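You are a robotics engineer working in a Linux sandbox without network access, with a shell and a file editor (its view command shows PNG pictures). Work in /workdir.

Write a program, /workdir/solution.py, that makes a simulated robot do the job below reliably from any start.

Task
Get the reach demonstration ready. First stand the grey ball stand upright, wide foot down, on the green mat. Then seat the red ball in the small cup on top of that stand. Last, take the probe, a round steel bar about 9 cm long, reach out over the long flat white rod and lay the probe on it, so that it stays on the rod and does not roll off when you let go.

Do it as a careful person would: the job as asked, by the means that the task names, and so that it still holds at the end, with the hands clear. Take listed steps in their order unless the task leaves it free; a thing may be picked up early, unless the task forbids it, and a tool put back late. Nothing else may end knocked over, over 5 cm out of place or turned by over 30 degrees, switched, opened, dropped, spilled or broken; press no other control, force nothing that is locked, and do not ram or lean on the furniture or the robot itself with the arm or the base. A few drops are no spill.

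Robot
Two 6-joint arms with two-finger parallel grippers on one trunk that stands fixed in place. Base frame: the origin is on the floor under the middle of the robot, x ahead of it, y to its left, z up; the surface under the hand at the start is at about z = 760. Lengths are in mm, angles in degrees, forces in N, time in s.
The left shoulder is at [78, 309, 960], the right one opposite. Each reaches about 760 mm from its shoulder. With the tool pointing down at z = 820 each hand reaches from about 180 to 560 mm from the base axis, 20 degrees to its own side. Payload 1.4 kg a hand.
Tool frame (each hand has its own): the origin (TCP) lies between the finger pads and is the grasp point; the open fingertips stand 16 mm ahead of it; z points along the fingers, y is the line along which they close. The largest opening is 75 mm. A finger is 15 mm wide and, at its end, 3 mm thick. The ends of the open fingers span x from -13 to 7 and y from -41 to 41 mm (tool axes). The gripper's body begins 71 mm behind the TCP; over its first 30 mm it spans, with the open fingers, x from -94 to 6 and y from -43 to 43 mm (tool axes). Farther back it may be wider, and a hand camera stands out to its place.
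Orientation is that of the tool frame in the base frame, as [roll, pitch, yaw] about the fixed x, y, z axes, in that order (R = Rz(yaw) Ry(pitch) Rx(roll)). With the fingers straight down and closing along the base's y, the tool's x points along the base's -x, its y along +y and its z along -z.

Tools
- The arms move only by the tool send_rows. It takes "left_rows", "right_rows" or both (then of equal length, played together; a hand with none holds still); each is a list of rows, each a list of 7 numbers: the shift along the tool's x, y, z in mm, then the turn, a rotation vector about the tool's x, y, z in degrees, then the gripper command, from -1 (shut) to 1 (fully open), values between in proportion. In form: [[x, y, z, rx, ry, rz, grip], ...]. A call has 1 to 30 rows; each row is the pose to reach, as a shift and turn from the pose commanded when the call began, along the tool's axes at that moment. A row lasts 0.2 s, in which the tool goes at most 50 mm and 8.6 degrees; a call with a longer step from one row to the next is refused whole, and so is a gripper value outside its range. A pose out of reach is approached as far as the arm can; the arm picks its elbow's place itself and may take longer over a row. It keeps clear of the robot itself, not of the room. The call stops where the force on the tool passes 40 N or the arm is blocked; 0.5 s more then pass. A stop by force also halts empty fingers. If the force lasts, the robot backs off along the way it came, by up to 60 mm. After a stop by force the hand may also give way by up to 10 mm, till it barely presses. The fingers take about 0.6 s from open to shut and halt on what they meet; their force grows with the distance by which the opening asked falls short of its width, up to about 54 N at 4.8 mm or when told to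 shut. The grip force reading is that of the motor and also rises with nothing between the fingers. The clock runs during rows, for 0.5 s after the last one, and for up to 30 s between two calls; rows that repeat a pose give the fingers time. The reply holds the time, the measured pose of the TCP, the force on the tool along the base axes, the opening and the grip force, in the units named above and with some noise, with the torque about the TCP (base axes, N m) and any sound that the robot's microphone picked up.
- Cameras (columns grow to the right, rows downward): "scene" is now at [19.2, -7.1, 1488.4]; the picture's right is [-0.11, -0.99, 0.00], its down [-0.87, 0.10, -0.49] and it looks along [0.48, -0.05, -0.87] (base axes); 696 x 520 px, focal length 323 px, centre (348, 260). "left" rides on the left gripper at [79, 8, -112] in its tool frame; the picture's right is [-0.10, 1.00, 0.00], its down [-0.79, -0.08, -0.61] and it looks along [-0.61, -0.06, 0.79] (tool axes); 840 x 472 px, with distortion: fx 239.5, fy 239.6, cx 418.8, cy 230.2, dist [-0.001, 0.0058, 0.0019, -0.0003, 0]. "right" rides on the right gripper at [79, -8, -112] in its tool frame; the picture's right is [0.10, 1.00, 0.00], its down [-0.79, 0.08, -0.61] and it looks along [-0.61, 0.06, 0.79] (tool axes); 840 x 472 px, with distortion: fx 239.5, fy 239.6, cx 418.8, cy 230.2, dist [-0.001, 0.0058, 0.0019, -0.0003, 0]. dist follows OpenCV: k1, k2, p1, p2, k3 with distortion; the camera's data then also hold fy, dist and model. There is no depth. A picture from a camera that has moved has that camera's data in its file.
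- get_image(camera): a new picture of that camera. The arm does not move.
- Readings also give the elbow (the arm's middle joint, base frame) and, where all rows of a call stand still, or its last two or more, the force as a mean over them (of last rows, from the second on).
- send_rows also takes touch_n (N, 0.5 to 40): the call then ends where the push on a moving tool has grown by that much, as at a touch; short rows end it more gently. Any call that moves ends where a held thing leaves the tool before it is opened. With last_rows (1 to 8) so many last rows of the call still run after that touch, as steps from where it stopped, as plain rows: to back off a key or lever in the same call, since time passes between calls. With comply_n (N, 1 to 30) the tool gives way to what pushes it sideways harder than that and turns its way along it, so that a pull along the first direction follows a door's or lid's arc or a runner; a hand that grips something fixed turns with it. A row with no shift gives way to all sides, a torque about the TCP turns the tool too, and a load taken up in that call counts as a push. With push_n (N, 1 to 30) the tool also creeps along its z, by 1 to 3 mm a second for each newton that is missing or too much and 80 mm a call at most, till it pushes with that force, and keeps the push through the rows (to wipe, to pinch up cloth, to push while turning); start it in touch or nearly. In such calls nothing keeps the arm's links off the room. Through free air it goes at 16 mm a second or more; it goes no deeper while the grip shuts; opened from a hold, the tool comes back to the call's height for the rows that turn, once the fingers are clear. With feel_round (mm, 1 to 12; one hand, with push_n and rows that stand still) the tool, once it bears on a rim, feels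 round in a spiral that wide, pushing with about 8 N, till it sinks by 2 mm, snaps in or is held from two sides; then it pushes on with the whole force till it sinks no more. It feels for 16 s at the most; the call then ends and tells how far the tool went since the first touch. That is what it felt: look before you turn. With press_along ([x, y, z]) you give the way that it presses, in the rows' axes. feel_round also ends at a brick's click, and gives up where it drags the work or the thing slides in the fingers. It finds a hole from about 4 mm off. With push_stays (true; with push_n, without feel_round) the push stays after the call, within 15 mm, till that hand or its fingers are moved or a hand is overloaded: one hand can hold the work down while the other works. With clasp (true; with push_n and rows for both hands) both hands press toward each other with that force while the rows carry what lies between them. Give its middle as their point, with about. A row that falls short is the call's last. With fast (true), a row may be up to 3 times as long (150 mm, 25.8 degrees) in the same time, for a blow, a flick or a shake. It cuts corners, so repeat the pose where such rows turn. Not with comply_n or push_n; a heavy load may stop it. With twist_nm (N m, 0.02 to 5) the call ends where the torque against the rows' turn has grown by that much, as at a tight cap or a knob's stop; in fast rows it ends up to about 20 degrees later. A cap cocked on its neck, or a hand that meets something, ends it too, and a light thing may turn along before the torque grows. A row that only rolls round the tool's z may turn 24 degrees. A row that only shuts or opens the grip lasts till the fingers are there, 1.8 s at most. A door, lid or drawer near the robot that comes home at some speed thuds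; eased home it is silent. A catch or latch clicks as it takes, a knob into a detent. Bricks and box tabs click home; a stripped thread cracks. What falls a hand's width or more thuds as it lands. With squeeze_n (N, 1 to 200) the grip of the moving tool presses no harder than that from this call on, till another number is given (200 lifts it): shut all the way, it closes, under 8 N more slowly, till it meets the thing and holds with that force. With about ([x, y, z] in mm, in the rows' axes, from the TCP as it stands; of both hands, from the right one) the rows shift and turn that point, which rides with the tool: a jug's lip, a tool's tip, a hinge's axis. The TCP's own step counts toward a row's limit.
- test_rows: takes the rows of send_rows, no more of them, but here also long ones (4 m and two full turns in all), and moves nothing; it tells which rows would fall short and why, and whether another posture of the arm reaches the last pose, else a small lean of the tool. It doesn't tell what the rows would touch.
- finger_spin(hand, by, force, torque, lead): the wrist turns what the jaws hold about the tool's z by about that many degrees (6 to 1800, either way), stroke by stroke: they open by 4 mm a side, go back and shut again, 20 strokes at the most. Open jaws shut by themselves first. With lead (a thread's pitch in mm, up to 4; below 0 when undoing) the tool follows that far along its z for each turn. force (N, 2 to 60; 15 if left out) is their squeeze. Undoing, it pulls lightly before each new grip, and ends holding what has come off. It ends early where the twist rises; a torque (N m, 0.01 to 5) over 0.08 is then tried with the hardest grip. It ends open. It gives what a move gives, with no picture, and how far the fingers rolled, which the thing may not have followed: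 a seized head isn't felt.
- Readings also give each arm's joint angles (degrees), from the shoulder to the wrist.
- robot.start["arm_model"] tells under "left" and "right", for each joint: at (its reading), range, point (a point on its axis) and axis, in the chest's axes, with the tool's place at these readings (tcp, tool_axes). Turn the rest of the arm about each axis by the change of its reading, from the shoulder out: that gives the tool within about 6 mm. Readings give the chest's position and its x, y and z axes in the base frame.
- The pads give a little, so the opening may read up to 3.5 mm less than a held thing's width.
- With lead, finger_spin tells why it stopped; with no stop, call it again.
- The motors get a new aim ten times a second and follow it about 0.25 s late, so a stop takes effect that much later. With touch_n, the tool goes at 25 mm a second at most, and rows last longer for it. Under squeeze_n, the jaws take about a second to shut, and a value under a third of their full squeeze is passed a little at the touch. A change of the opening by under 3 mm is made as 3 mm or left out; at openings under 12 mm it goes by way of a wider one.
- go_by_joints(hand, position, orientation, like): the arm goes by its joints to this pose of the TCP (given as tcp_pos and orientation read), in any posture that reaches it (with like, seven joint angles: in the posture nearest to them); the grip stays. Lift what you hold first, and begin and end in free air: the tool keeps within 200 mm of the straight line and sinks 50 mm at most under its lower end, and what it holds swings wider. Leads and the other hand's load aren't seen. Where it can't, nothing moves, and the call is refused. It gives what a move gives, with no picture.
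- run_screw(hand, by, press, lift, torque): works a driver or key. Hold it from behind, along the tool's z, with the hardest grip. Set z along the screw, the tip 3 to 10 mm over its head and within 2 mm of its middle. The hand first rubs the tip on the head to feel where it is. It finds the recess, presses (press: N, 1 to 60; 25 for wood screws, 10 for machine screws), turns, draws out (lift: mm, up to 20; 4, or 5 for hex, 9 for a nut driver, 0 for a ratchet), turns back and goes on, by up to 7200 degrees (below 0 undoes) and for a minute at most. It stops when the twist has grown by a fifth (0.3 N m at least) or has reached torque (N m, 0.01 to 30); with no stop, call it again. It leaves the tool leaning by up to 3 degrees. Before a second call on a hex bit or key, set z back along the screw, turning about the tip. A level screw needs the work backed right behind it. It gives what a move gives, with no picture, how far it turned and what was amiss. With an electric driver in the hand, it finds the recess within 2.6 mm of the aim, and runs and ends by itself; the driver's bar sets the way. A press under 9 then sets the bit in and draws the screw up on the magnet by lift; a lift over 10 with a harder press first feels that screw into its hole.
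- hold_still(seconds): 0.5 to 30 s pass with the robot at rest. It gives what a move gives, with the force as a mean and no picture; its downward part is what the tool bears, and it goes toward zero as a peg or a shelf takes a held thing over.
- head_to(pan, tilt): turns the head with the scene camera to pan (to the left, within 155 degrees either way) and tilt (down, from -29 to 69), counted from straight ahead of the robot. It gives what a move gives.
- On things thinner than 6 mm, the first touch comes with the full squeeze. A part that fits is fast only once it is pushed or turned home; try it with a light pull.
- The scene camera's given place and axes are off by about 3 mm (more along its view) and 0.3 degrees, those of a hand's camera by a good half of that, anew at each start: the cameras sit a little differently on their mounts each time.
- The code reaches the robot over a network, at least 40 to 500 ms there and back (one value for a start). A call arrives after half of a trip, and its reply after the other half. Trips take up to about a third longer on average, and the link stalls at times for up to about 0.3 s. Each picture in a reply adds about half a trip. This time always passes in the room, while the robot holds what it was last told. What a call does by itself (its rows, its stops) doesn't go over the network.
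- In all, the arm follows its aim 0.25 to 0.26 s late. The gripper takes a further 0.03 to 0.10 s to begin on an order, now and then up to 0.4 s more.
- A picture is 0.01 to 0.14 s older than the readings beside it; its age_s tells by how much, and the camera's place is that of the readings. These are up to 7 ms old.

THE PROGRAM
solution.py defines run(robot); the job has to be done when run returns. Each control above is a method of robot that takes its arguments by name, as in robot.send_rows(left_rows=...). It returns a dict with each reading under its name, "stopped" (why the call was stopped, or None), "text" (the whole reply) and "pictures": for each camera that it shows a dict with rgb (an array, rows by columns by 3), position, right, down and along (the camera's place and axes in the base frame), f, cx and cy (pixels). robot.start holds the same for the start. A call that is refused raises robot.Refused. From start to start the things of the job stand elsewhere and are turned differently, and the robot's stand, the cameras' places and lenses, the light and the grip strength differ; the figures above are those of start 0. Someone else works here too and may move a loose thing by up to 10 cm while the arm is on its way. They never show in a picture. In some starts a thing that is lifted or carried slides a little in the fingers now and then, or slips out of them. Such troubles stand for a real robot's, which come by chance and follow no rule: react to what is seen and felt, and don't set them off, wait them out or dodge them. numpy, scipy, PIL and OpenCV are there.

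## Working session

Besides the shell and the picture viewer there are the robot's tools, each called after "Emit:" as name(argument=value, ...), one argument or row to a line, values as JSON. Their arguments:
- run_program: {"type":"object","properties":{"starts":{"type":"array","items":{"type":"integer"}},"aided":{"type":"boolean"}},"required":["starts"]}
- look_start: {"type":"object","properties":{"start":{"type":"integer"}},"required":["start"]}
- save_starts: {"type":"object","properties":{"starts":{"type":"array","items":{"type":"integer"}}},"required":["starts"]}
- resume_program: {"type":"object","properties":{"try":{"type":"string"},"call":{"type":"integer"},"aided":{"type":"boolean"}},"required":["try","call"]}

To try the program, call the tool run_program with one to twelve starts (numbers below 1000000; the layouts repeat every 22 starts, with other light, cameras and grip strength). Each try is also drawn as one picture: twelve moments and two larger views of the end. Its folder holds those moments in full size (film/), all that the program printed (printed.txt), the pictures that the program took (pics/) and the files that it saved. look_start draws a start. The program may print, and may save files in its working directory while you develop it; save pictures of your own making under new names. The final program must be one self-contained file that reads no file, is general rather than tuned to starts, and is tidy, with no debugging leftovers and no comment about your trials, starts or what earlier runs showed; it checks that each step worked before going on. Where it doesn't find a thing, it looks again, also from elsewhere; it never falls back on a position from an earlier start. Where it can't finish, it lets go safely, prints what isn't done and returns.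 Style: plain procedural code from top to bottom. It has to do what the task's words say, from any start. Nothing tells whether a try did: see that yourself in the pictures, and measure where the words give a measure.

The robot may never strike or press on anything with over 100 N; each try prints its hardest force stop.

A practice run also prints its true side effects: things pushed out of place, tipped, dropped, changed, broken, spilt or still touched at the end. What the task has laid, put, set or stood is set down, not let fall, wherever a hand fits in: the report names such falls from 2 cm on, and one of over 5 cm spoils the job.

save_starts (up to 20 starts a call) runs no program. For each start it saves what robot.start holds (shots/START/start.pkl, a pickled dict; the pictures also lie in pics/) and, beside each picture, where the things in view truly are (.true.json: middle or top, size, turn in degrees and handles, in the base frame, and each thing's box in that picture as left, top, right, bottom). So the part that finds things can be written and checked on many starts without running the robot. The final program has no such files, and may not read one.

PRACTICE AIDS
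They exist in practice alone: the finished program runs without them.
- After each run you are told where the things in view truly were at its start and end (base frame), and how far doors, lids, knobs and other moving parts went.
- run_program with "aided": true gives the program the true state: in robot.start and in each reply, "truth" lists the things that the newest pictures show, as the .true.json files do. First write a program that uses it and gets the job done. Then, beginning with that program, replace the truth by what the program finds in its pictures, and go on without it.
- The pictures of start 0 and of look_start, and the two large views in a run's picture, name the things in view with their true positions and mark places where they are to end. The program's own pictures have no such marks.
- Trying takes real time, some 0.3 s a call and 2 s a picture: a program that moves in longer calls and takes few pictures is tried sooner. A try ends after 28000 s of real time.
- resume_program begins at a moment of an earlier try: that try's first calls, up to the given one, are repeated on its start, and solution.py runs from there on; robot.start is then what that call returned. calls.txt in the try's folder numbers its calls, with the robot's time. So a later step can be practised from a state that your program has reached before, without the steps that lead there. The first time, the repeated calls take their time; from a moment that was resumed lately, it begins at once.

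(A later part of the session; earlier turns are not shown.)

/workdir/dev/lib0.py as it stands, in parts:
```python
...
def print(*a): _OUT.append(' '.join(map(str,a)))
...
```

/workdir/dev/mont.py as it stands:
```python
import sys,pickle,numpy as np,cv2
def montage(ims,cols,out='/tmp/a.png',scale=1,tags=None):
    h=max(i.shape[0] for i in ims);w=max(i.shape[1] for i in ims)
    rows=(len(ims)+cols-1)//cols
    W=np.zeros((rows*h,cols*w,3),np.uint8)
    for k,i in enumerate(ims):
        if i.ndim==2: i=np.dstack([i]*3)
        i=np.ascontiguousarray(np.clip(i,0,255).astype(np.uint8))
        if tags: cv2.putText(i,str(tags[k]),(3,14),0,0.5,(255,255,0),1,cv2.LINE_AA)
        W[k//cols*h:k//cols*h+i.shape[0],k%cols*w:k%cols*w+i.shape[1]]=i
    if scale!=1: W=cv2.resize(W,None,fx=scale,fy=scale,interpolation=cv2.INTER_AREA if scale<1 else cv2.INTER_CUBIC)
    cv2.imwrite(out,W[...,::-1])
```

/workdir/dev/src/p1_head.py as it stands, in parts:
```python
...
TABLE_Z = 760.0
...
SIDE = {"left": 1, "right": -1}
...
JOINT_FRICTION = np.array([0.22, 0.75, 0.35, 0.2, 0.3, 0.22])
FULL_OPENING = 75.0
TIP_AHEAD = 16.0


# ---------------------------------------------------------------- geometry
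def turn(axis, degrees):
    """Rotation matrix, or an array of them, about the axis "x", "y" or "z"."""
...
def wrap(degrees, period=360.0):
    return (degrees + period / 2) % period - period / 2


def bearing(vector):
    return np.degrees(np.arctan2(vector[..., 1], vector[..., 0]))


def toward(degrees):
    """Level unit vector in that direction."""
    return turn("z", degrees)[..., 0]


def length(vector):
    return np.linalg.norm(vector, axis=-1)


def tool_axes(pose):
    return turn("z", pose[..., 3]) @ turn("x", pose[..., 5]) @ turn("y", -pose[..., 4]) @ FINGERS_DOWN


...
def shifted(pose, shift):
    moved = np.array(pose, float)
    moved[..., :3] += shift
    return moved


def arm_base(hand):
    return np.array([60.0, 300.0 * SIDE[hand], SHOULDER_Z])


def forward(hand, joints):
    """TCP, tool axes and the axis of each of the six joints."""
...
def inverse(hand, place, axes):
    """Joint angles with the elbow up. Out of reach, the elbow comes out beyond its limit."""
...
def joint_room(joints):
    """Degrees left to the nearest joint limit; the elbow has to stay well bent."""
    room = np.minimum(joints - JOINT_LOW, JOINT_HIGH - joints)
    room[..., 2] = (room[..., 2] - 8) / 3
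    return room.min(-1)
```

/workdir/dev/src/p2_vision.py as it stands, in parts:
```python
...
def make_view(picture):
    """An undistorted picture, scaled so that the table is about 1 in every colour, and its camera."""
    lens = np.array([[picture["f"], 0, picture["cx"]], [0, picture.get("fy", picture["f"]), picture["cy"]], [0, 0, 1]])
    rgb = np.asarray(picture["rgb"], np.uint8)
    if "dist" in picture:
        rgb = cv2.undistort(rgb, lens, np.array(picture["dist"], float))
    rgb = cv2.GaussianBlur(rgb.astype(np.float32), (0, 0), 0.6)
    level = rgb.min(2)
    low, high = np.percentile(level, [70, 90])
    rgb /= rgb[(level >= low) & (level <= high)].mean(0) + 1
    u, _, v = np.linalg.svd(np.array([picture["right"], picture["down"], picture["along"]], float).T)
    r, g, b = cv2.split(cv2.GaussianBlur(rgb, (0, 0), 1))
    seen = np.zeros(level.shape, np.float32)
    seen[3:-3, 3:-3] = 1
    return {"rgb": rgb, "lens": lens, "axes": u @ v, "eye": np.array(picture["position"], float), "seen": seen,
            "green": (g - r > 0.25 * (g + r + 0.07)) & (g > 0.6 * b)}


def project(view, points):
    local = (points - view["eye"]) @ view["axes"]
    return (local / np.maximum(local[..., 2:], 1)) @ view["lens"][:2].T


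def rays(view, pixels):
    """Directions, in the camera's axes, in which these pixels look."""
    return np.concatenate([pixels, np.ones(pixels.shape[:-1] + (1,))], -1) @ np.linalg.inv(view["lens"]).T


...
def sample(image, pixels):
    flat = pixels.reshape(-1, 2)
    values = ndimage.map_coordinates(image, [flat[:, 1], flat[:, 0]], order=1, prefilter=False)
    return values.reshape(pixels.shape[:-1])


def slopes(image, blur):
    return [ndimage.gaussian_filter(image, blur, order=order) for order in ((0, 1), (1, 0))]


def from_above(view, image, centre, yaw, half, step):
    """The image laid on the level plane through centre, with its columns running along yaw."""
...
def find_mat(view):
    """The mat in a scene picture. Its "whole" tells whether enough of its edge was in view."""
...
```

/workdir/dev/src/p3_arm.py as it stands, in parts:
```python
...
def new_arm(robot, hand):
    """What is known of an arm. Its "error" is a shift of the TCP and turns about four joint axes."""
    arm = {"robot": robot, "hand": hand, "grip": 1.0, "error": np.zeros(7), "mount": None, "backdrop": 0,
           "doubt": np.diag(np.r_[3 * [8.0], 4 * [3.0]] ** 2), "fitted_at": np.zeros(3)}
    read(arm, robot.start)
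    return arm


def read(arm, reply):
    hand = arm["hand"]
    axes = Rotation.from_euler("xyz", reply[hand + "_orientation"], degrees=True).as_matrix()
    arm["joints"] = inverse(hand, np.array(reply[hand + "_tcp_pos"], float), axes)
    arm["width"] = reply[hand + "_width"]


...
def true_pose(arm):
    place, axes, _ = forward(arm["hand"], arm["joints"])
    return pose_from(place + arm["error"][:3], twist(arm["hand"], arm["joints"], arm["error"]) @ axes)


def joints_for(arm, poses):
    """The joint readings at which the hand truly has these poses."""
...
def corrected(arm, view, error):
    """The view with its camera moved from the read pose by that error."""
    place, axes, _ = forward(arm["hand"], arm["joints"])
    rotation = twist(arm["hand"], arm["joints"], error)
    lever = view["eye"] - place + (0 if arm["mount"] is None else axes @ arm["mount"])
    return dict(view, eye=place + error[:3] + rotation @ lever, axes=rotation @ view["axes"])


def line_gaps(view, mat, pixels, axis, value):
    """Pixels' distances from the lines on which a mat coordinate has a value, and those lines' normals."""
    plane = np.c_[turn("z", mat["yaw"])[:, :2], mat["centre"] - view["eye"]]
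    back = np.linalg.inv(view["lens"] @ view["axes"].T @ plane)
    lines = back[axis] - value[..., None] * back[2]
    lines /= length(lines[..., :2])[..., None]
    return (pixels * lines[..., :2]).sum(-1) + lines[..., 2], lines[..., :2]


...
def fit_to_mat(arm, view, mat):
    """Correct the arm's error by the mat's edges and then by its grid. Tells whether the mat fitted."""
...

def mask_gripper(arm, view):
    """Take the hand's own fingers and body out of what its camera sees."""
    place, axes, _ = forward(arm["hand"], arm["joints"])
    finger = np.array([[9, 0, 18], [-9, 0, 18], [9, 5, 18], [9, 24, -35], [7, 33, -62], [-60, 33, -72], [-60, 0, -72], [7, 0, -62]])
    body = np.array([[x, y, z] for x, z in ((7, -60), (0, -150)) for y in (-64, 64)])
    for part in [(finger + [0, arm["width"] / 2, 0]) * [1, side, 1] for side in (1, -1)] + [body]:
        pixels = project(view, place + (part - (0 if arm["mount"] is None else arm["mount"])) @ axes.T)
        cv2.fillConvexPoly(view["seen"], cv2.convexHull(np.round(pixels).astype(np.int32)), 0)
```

```bash
cd /workdir/dev; python - <<'E'
s=open('src/p2_vision.py').read()
s=s.replace('''    rgb = np.asarray(picture["rgb"], np.uint8)
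    if "dist" in picture:
        rgb = cv2.undistort(rgb, lens, np.array(picture["dist"], float))
    rgb = cv2.GaussianBlur(rgb.astype(np.float32), (0, 0), 0.6)
''','''    distortion = np.array(picture.get("dist", np.zeros(5)), float)
    rgb = np.asarray(picture["rgb"], np.float32)
    seen = cv2.undistort(np.ones(rgb.shape[:2], np.float32), lens, distortion) > 0.99
    rgb = cv2.GaussianBlur(cv2.undistort(rgb, lens, distortion), (0, 0), 0.6)
''')
s=s.replace('''    seen = np.zeros(level.shape, np.float32)
    seen[3:-3, 3:-3] = 1
    return {"rgb": rgb, "lens": lens, "axes": u @ v, "eye": np.array(picture["position"], float), "seen": seen,
''','''    return {"rgb": rgb, "lens": lens, "axes": u @ v, "eye": np.array(picture["position"], float),
            "seen": ndimage.binary_erosion(seen, iterations=3).astype(np.float32),
''')
open('src/p2_vision.py','w').write(s)
s=open('src/p3_arm.py').read()
i=s.index('def mask_gripper')
s=s[:i]+'''def mask_gripper(arm, view):
    """Take the hand's own fingers and body out of what its camera sees."""
    place, axes, _ = forward(arm["hand"], arm["joints"])
    finger = np.array([[8, 0, 17], [-9, 0, 17], [8, 5, 17], [8, 20, -35], [5, 27, -62], [-60, 27, -72], [-60, 0, -72], [7, 0, -62]])
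    body = np.array([[5, -62, -62], [5, 62, -62], [0, -35, -150], [0, 35, -150]])
    for part in [(finger + [0, arm["width"] / 2, 0]) * [1, side, 1] for side in (1, -1)] + [body]:
        pixels = project(view, place + (part - arm["mount"]) @ axes.T)
        cv2.fillConvexPoly(view["seen"], cv2.convexHull(np.round(pixels).astype(np.int32)), 0)


def look(arm, mat):
    """A picture from the hand's camera, with that camera's true place. Its "fitted" tells whether the mat was used."""
    hand = arm["hand"]
    view = make_view(arm["robot"].get_image(camera=hand)["pictures"][hand])
    mask_gripper(arm, view)
    fitted = fit_to_mat(arm, view, mat)
    return dict(corrected(arm, view, arm["error"]), fitted=fitted)


def fingertip(backdrop, guess):
    """The pixel at the point of a dark finger that sticks up in front of something bright."""
    patch = cv2.getRectSubPix(backdrop, (37, 37), tuple(float(c) for c in guess))
    patch = cv2.resize(patch, None, fx=4, fy=4, interpolation=cv2.INTER_CUBIC)
    bright, dark = np.median(patch[:40]), np.percentile(patch[-20:], 10)
    labels = ndimage.label(patch < (bright + dark) / 2)[0]
    rows, columns = np.nonzero(labels == np.bincount(labels[-1], labels[-1] > 0).argmax())
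    if bright < 1.6 * dark or not 20 < rows.min() < 115 or not 16 < (rows == rows.min() + 28).sum() < 48:
        return None
    return guess + (np.array([columns[rows < rows.min() + 6].mean(), rows.min()]) - 73.5) / 4


def find_mount(arm, view, backdrop):
    """How far the camera sits from its given place on the hand, judged by the two open fingertips."""
    place, axes, _ = forward(arm["hand"], arm["joints"])
    across, miss = [0.02 * np.eye(3)], [np.zeros(3)]
    for side in (1, -1):
        tip = place + axes @ (TIP_CORNER * [1, side, 1])
        pixel = fingertip(backdrop, project(view, tip))
        if pixel is None:
            return None
        way = view["axes"] @ rays(view, pixel)
        across.append(np.eye(3) - np.outer(way, way) / (way @ way))
        miss.append(across[-1] @ (tip - view["eye"]))
    return np.linalg.lstsq(np.vstack(across), np.hstack(miss), rcond=None)[0] @ axes


'''
s=s.replace('''    lever = view["eye"] - place + (0 if arm["mount"] is None else axes @ arm["mount"])''','''    lever = view["eye"] - place + axes @ arm["mount"]''')
s=s.replace('''"mount": None, "backdrop": 0,''','''"mount": np.zeros(3),''')
open('src/p3_arm.py','w').write(s)
s=open('src/p1_head.py').read()
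s=s.replace("TIP_AHEAD = 16.0\n","TIP_AHEAD = 16.0\nTIP_CORNER = np.array([6.5, 39.3, TIP_AHEAD])\n")
open('src/p1_head.py','w').write(s)
E
cat > t_mount.py <<'E'
import pickle,json,glob,time,sys,numpy as np
src=''.join(open(f).read() for f in sorted(glob.glob('src/p[123]_*.py'))); exec(src)
np.set_printoptions(precision=1,suppress=True,linewidth=170)
class R: pass
for h in SIDE:
    M=[]
    for s in range(22):
        d=pickle.load(open(f'../shots/{s}/start.pkl','rb')); rb=R(); rb.start=d; arm=new_arm(rb,h); v=make_view(d['pictures'][h])
        m=find_mount(arm,v,v['rgb'][...,0].copy())
        if m is not None: M.append(m)
    M=np.array(M); print(h,len(M),M.mean(0),M.std(0),abs(M).max(0))
for f in ('006_start5','006_start1','006_start12','009_start13'):
    L=pickle.load(open(f'../runs/{f}/log.pkl','rb'))
    for h in SIDE:
        M=[]
        for l in L:
            if l['cam']==h and l['r'][h+'_width']>74:
                rb=R(); rb.start=l['r']; arm=new_arm(rb,h); v=make_view(l['pic']); m=find_mount(arm,v,v['rgb'][...,0].copy())
                if m is not None: M.append(m)
        M=np.array(M); print(f,h,len(M),*([M.mean(0),M.std(0)] if len(M) else []))
E
python t_mount.py
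```

```text
left 8 [ 1.1  0.3 -0. ] [1.7 0.9 1.2] [3.6 1.6 2.6]
right 12 [ 0.7 -0.1  1.5] [1.6 1.  1.4] [3.2 1.7 4.6]
006_start5 left 2 [ 10.5   6.5 -15. ] [1.9 0.9 2.2]
006_start5 right 2 [ 4.7 -0.4 -1.5] [0.3 0.3 0.2]
006_start1 left 0
006_start1 right 1 [1.2 1.  3. ] [0. 0. 0.]
006_start12 left 0
006_start12 right 1 [  8.1  -4.9 -16.2] [0. 0. 0.]
009_start13 left 0
009_start13 right 5 [-1.1  0.3  1.7] [0.3 0.2 0.1]
```

```bash
cd /workdir/dev; python - <<'E'
s=open('src/p3_arm.py').read()
s=s.replace('''    bright, dark = np.median(patch[:40]), np.percentile(patch[-20:], 10)
    labels = ndimage.label(patch < (bright + dark) / 2)[0]
    rows, columns = np.nonzero(labels == np.bincount(labels[-1], labels[-1] > 0).argmax())
    if bright < 1.6 * dark or not 20 < rows.min() < 115 or not 16 < (rows == rows.min() + 28).sum() < 48:
        return None
''','''    bright, dark = np.median(patch), np.percentile(patch[-20:], 10)
    rows, columns = np.nonzero(patch < (bright + dark) / 2)
    if bright < max(0.5, 1.6 * dark) or not 20 < rows.min() < 115 or not 16 < (rows == rows.min() + 28).sum() < 48:
        return None
''')
open('src/p3_arm.py','w').write(s)
E
python t_mount.py
cat > src/p4_move.py <<'E'
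# ---------------------------------------------------------------- moving

def between(hand, start, end, shares):
    """Poses at these shares of the way from one pose to another, swinging round the arm's base."""
    base, ends = arm_base(hand), []
    for pose in (start, end):
        out = pose[..., :2] - base[:2]
        ends.append(np.stack([length(out), bearing(out), pose[..., 2], wrap(pose[..., 3] - bearing(out)),
                              pose[..., 4], pose[..., 5]], -1)[..., None, :])
    reach, heading, z, yaw, pitch, roll = np.moveaxis(ends[0] + np.asarray(shares)[:, None] * (ends[1] - ends[0]), -1, 0)
    place = base + reach[..., None] * toward(heading)
    return np.stack([place[..., 0], place[..., 1], z, yaw + heading, pitch, roll], -1)


def drawn_back(pose, distance):
    return shifted(pose, -distance * tool_axes(pose)[..., 2])


def tucked(hand, heading):
    """The pose, high up and near the arm's base, in which it can swing round freely."""
    place = arm_base(hand) + TUCKED_REACH * toward(heading)
    return np.stack([place[..., 0], place[..., 1], 0 * heading + TUCKED_Z, heading, 0 * heading, 0 * heading], -1)


def tucked_for(hand, pose):
    return tucked(hand, bearing(pose[..., :3] - arm_base(hand)))


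def drive(arm, commands):
    """Send rows that command these joint angles in turn. Tells whether the arm went unhindered."""
    hand, rows_at = arm["hand"], [arm["command"]]
    for command in commands:
        (here, there), axes, _ = forward(hand, np.array([rows_at[-1], command]))
        angle = np.degrees(Rotation.from_matrix(axes[0].T @ axes[1]).magnitude())
        rows_at += list(np.linspace(rows_at[-1], command, 2 + int(max(length(there - here) / 46, angle / 8)))[1:])
    for first in range(0, len(rows_at) - 1, 30):
        part = np.array(rows_at[first:first + 31])
        place, axes, _ = forward(hand, part)
        turns = Rotation.from_matrix(axes[0].T @ axes[1:]).as_rotvec(degrees=True)
        rows = np.c_[(place[1:] - place[0]) @ axes[0], turns, np.full(len(turns), arm["grip"])]
        reply = arm["robot"].send_rows(**{hand + "_rows": rows.tolist()})
        read(arm, reply)
        arm["command"] = arm["joints"] if reply["stopped"] else part[-1]
        if reply["stopped"]:
            return False
    return True


def move(arm, *poses, pace=30.0):
    """Go through these true poses at up to pace mm a row, each joint led by as much as its friction takes."""
    path = [true_pose(arm)]
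    for pose in poses:
        steps = max(length(pose[:3] - path[-1][:3]) / pace, length(wrap(pose[3:] - path[-1][3:])) / 6)
        shares = (1 - np.cos(np.linspace(0, np.pi, 3 + int(1.5 * steps))[1:])) / 2
        path += list(between(arm["hand"], path[-1], pose, shares))
    joints = joints_for(arm, np.array(path))
    if joint_room(joints[1:]).min() < min(joint_room(joints[0]), 0) - 2:
        return False
    lead, commands = arm["command"] - arm["joints"], []
    for before, after in zip(joints, joints[1:]):
        lead = np.clip(lead + 5 * (after - before), -JOINT_FRICTION, JOINT_FRICTION)
        commands.append(after + lead)
    return drive(arm, commands)


def settle(arm, pose, tolerance, tries=6):
    """Nudge the soft joints till the hand is that near the true pose. Tells whether it got there."""
    goal = joints_for(arm, pose)
    for _ in range(tries):
        if length(true_pose(arm)[:3] - pose[:3]) < tolerance:
            break
        way = np.sign(goal - arm["joints"])
        lead = np.clip(way * (arm["command"] - arm["joints"]), 0.8 * JOINT_FRICTION, 2.5 * JOINT_FRICTION)
        command = np.where(np.abs(goal - arm["joints"]) > 0.07, goal + way * lead, arm["command"])
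        if not drive(arm, np.linspace(arm["command"], command, 4)[1:]):
            return False
    return length(true_pose(arm)[:3] - pose[:3]) < tolerance


def set_opening(arm, opening):
    arm["grip"] = 2 * opening / FULL_OPENING - 1
    return drive(arm, [arm["command"]])


def swing(arm, heading):
    """Go by the joints to the tucked pose at that heading."""
    hand, side = arm["hand"], SIDE[arm["hand"]]
    pose = tucked(hand, np.array(heading))
    joints = inverse(hand, pose[:3], tool_axes(pose))
    like = [-side * joints[0], joints[1], 0, joints[2], joints[3], 90 + side * joints[4], side * joints[5]]
    orientation = Rotation.from_matrix(tool_axes(pose)).as_euler("xyz", degrees=True)
    reply = arm["robot"].go_by_joints(hand=hand, position=pose[:3].tolist(), orientation=orientation.tolist(),
                                      like=[float(angle) for angle in like])
    read(arm, reply)
    arm["command"] = arm["joints"] if reply["stopped"] else joints


def reach_out(arm, pose):
    """From a tucked pose, go to a true pose over the table."""
    swing(arm, bearing(pose[:3] - arm_base(arm["hand"])))
    return move(arm, pose, pace=40.0)


def withdraw(arm):
    """Draw the hand back along its fingers, then up and in to its tucked pose."""
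    pose = true_pose(arm)
    if pose[2] < TUCKED_Z - 40:
        move(arm, drawn_back(pose, np.clip(TABLE_Z + 150 - pose[2], 10, HOVER)), pace=20.0)
        move(arm, tucked_for(arm["hand"], pose), pace=40.0)
    if arm["grip"] < 1:
        set_opening(arm, FULL_OPENING)


E
cat > src/p5_plan.py <<'E'
# ---------------------------------------------------------------- keeping clear

def map_room(view, mat, left_out):
    """For each cell of the space over the table, its distance from anything that may stand there.

    A column of cells counts as filled as far up as it shows neither bare table nor mat in the
    picture. The things that are left out are each given by two ends and a radius.
    """
    rgb = view["rgb"]
    busy = ndimage.gaussian_filter(np.hypot(*slopes(rgb[..., 0], 0.8)), 1.5) > 0.05
    green = cv2.morphologyEx(view["green"].astype(np.uint8), cv2.MORPH_CLOSE, np.ones((3, 3), np.uint8))
    busy &= cv2.dilate(green, np.ones((7, 7), np.uint8)) == 0
    filled = (((rgb.min(2) < 0.55) | busy) & (green == 0)).astype(np.uint8)
    for ends, radius in left_out:
        a, b = np.round(project(view, np.array(ends))).astype(int).tolist()
        cv2.line(filled, a, b, 0, int(2 * radius * view["lens"][0, 0] / ((ends[0] - view["eye"]) @ view["axes"][:, 2])) + 4)
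    filled = cv2.morphologyEx(filled, cv2.MORPH_OPEN, np.ones((3, 3), np.uint8))
    filled = cv2.morphologyEx(filled, cv2.MORPH_CLOSE, np.ones((5, 5), np.uint8))
    corner = np.r_[0.6 * mat["centre"][:2] - 600, TABLE_Z + CELL]
    cells = corner + CELL * np.moveaxis(np.indices((150, 150, 32)), 0, -1)
    solid = np.cumprod(sample(filled.astype(np.float32), project(view, cells)) > 0.5, -1) * (cells[..., 2] < TALLEST_Z)
    return {"corner": corner, "distance": CELL * ndimage.distance_transform_edt(solid == 0)}


def room_at(room, points):
    cells = np.clip(np.round((points - room["corner"]) / CELL).astype(int), 0, np.array(room["distance"].shape) - 1)
    return room["distance"][cells[..., 0], cells[..., 1], cells[..., 2]]


def crowding(room, poses, opening, load=()):
    """A cost for how near the hand, and what it carries, come to the table and to other things.

    Both are given as spheres in the tool's axes; only fingers and load may come near the table.
    """
    fingers = [[x, side * (opening / 2 + y), z, radius] for side in (1, -1)
               for x, y, z, radius in ((-1, 3, 8, 9), (-10, 10, -25, 17), (-20, 18, -58, 22))]
    spheres = np.array(HAND_SPHERES + fingers + list(load), float)
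    centres = poses[..., None, :3] + spheres[:, :3] @ np.swapaxes(tool_axes(poses), -1, -2)
    gaps = room_at(room, centres)
    body = slice(len(HAND_SPHERES))
    gaps[..., body] = np.minimum(gaps[..., body], centres[..., body, 2] - TABLE_Z + 10)
    return (np.maximum(1 - (gaps - spheres[:, 3]) / 30, 0) ** 2).sum(-1) * 10


def effort(arm, room, poses, opening):
    """A cost for reaching out to each of these poses; infinite where the joints don't allow it."""
    hand, hover = arm["hand"], drawn_back(poses, HOVER)
    way = np.concatenate([between(hand, tucked_for(hand, hover), hover, [0.5, 0.75, 1]),
                          between(hand, hover, poses, [0.5, 1])], -2)
    joints = joints_for(arm, np.concatenate([way, shifted(poses, [0, 0, 25])[..., None, :]], -2))
    slack = joint_room(joints).min(-1)
    strain = (np.maximum(12 - slack, 0) / 5) ** 2 + (joints[..., -1, 5] / 90) ** 2
    lean = (poses[..., 4] / 25) ** 2 + (poses[..., 5] / 8) ** 2
    return np.where(slack > 3, crowding(room, way, opening).max(-1) + strain + lean, np.inf)


def combinations(*ranges):
    return np.stack(np.meshgrid(*ranges, indexing="ij"), -1).reshape(-1, len(ranges)).astype(float)


def grip_pose(point, angles, tips_z, opening):
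    """Poses at these angles with the point between the pads and the lowest fingertip at that height."""
    axes = tool_axes(np.concatenate([0 * angles, angles], -1))
    corners = combinations([-8, 7], [-opening / 2 - 2, opening / 2 + 2], [TIP_AHEAD])
    tcp_z = tips_z - (axes[..., 2, :] @ corners.T).min(-1)
    back = (point[..., 2] - tcp_z) / axes[..., 2, 2]
    return np.concatenate([point - back[..., None] * axes[..., 2], angles], -1)


def choose(arms, room, takes, puts, opening, extra):
    """The arm and the poses for taking and for putting that cost least, with an extra cost for each pair."""
    best = (np.inf, None, None, None)
    for arm in arms:
        cost = effort(arm, room, takes, opening)[:, None] + effort(arm, room, puts, opening / 2) + extra
        cost += (wrap(takes[:, None, 3] - puts[:, 3]) / 120) ** 2
        take, put = np.unravel_index(cost.argmin(), cost.shape)
        if cost[take, put] < best[0]:
            best = (cost[take, put], arm, takes[take], puts[put])
    return best[1:]


def carry(arm, room, goal, load):
    """Lift what the hand holds and take it to that pose by the lowest way that is clear."""
    hand, start, routes = arm["hand"], true_pose(arm), []
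    near = between(hand, start, goal, [max(1 - 70 / (length(goal[:2] - start[:2]) + 1), 0)])[0]
    for lift in (CARRY_LIFT, 45, 85, 150):
        low = start[2] + lift
        route = [start, np.r_[start[:2], low, start[3:]]]
        if goal[2] > low + 20:
            route += [np.r_[near[:2], z, near[3:]] for z in (low, goal[2])]
        route = np.array(route + [np.r_[goal[:2], max(low, goal[2]), goal[3:]], goal])
        way = between(hand, route[1:-1], route[2:], np.linspace(0, 1, 16))
        cost = crowding(room, way, arm["width"], load).max() + lift / 25
        routes.append((cost + 100 * max(-joint_room(joints_for(arm, way)).min(), 0), route))
    route = min(routes, key=lambda item: item[0])[1]
    return move(arm, route[1], pace=8.0) and move(arm, *route[2:], pace=16.0)


E
python - <<'E'
s=open('/workdir/dev/src/p1_head.py').read()
s=s.replace("TIP_CORNER = np.array([6.5, 39.3, TIP_AHEAD])\n",'''TIP_CORNER = np.array([6.5, 39.3, TIP_AHEAD])
HAND_SPHERES = [[85, 0, -118, 26], [35, 0, -130, 16], [-20, -25, -85, 26], [-20, 25, -85, 26], [-65, -18, -88, 30],
                [-65, 18, -88, 30], [-44, 0, -130, 36], [-44, 0, -175, 42], [-95, 0, -180, 38], [-44, 0, -235, 45]]

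# The way of working
TUCKED_REACH, TUCKED_Z = 240.0, 1000.0
HOVER = 90.0
CARRY_LIFT = 18.0
CELL, TALLEST_Z = 8.0, TABLE_Z + 175
''')
open('/workdir/dev/src/p1_head.py','w').write(s)
E
cat > t_room.py <<'E'
import pickle,json,glob,time,sys,numpy as np
src=''.join(open(f).read() for f in sorted(glob.glob('src/p[1-5]_*.py'))); exec(src)
from mont import montage
ims=[]
for f in ('006_start5','006_start1','009_start13'):
    v=make_view(pickle.load(open(f'../runs/{f}/log.pkl','rb'))[0]['pic']); mat=find_mat(v); t=time.time()
    room=map_room(v,mat,[]); print(time.time()-t)
    H=(room['distance']==0).sum(-1)*8.
    im=cv2.applyColorMap(np.clip(H*1.4,0,255).astype(np.uint8),cv2.COLORMAP_JET)[::-1,::-1,::-1]
    ims.append(cv2.resize(im,None,fx=3.5,fy=3.5,interpolation=cv2.INTER_NEAREST))
    flat,_=from_above(v,v['rgb'],np.r_[room['corner'][:2]+596,760],-90,(600,600),8/3.5); ims.append(flat[::-1]*200)
montage(ims[::2]+ims[1::2],3)
E
python t_room.py
```

```text
left 9 [ 0.9  0.1 -0. ] [1.6 0.9 1.2] [3.6 1.7 2.6]
right 9 [ 0.2 -0.5  1.7] [1.5 0.7 1.5] [2.6 1.6 4.6]
006_start5 left 0
006_start5 right 0
006_start1 left 0
006_start1 right 0
006_start12 left 0
006_start12 right 0
009_start13 left 0
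009_start13 right 3 [-0.8  0.3  1.6] [0.1 0.2 0.1]
0.10949850082397461
0.10434150695800781
0.11287117004394531
```

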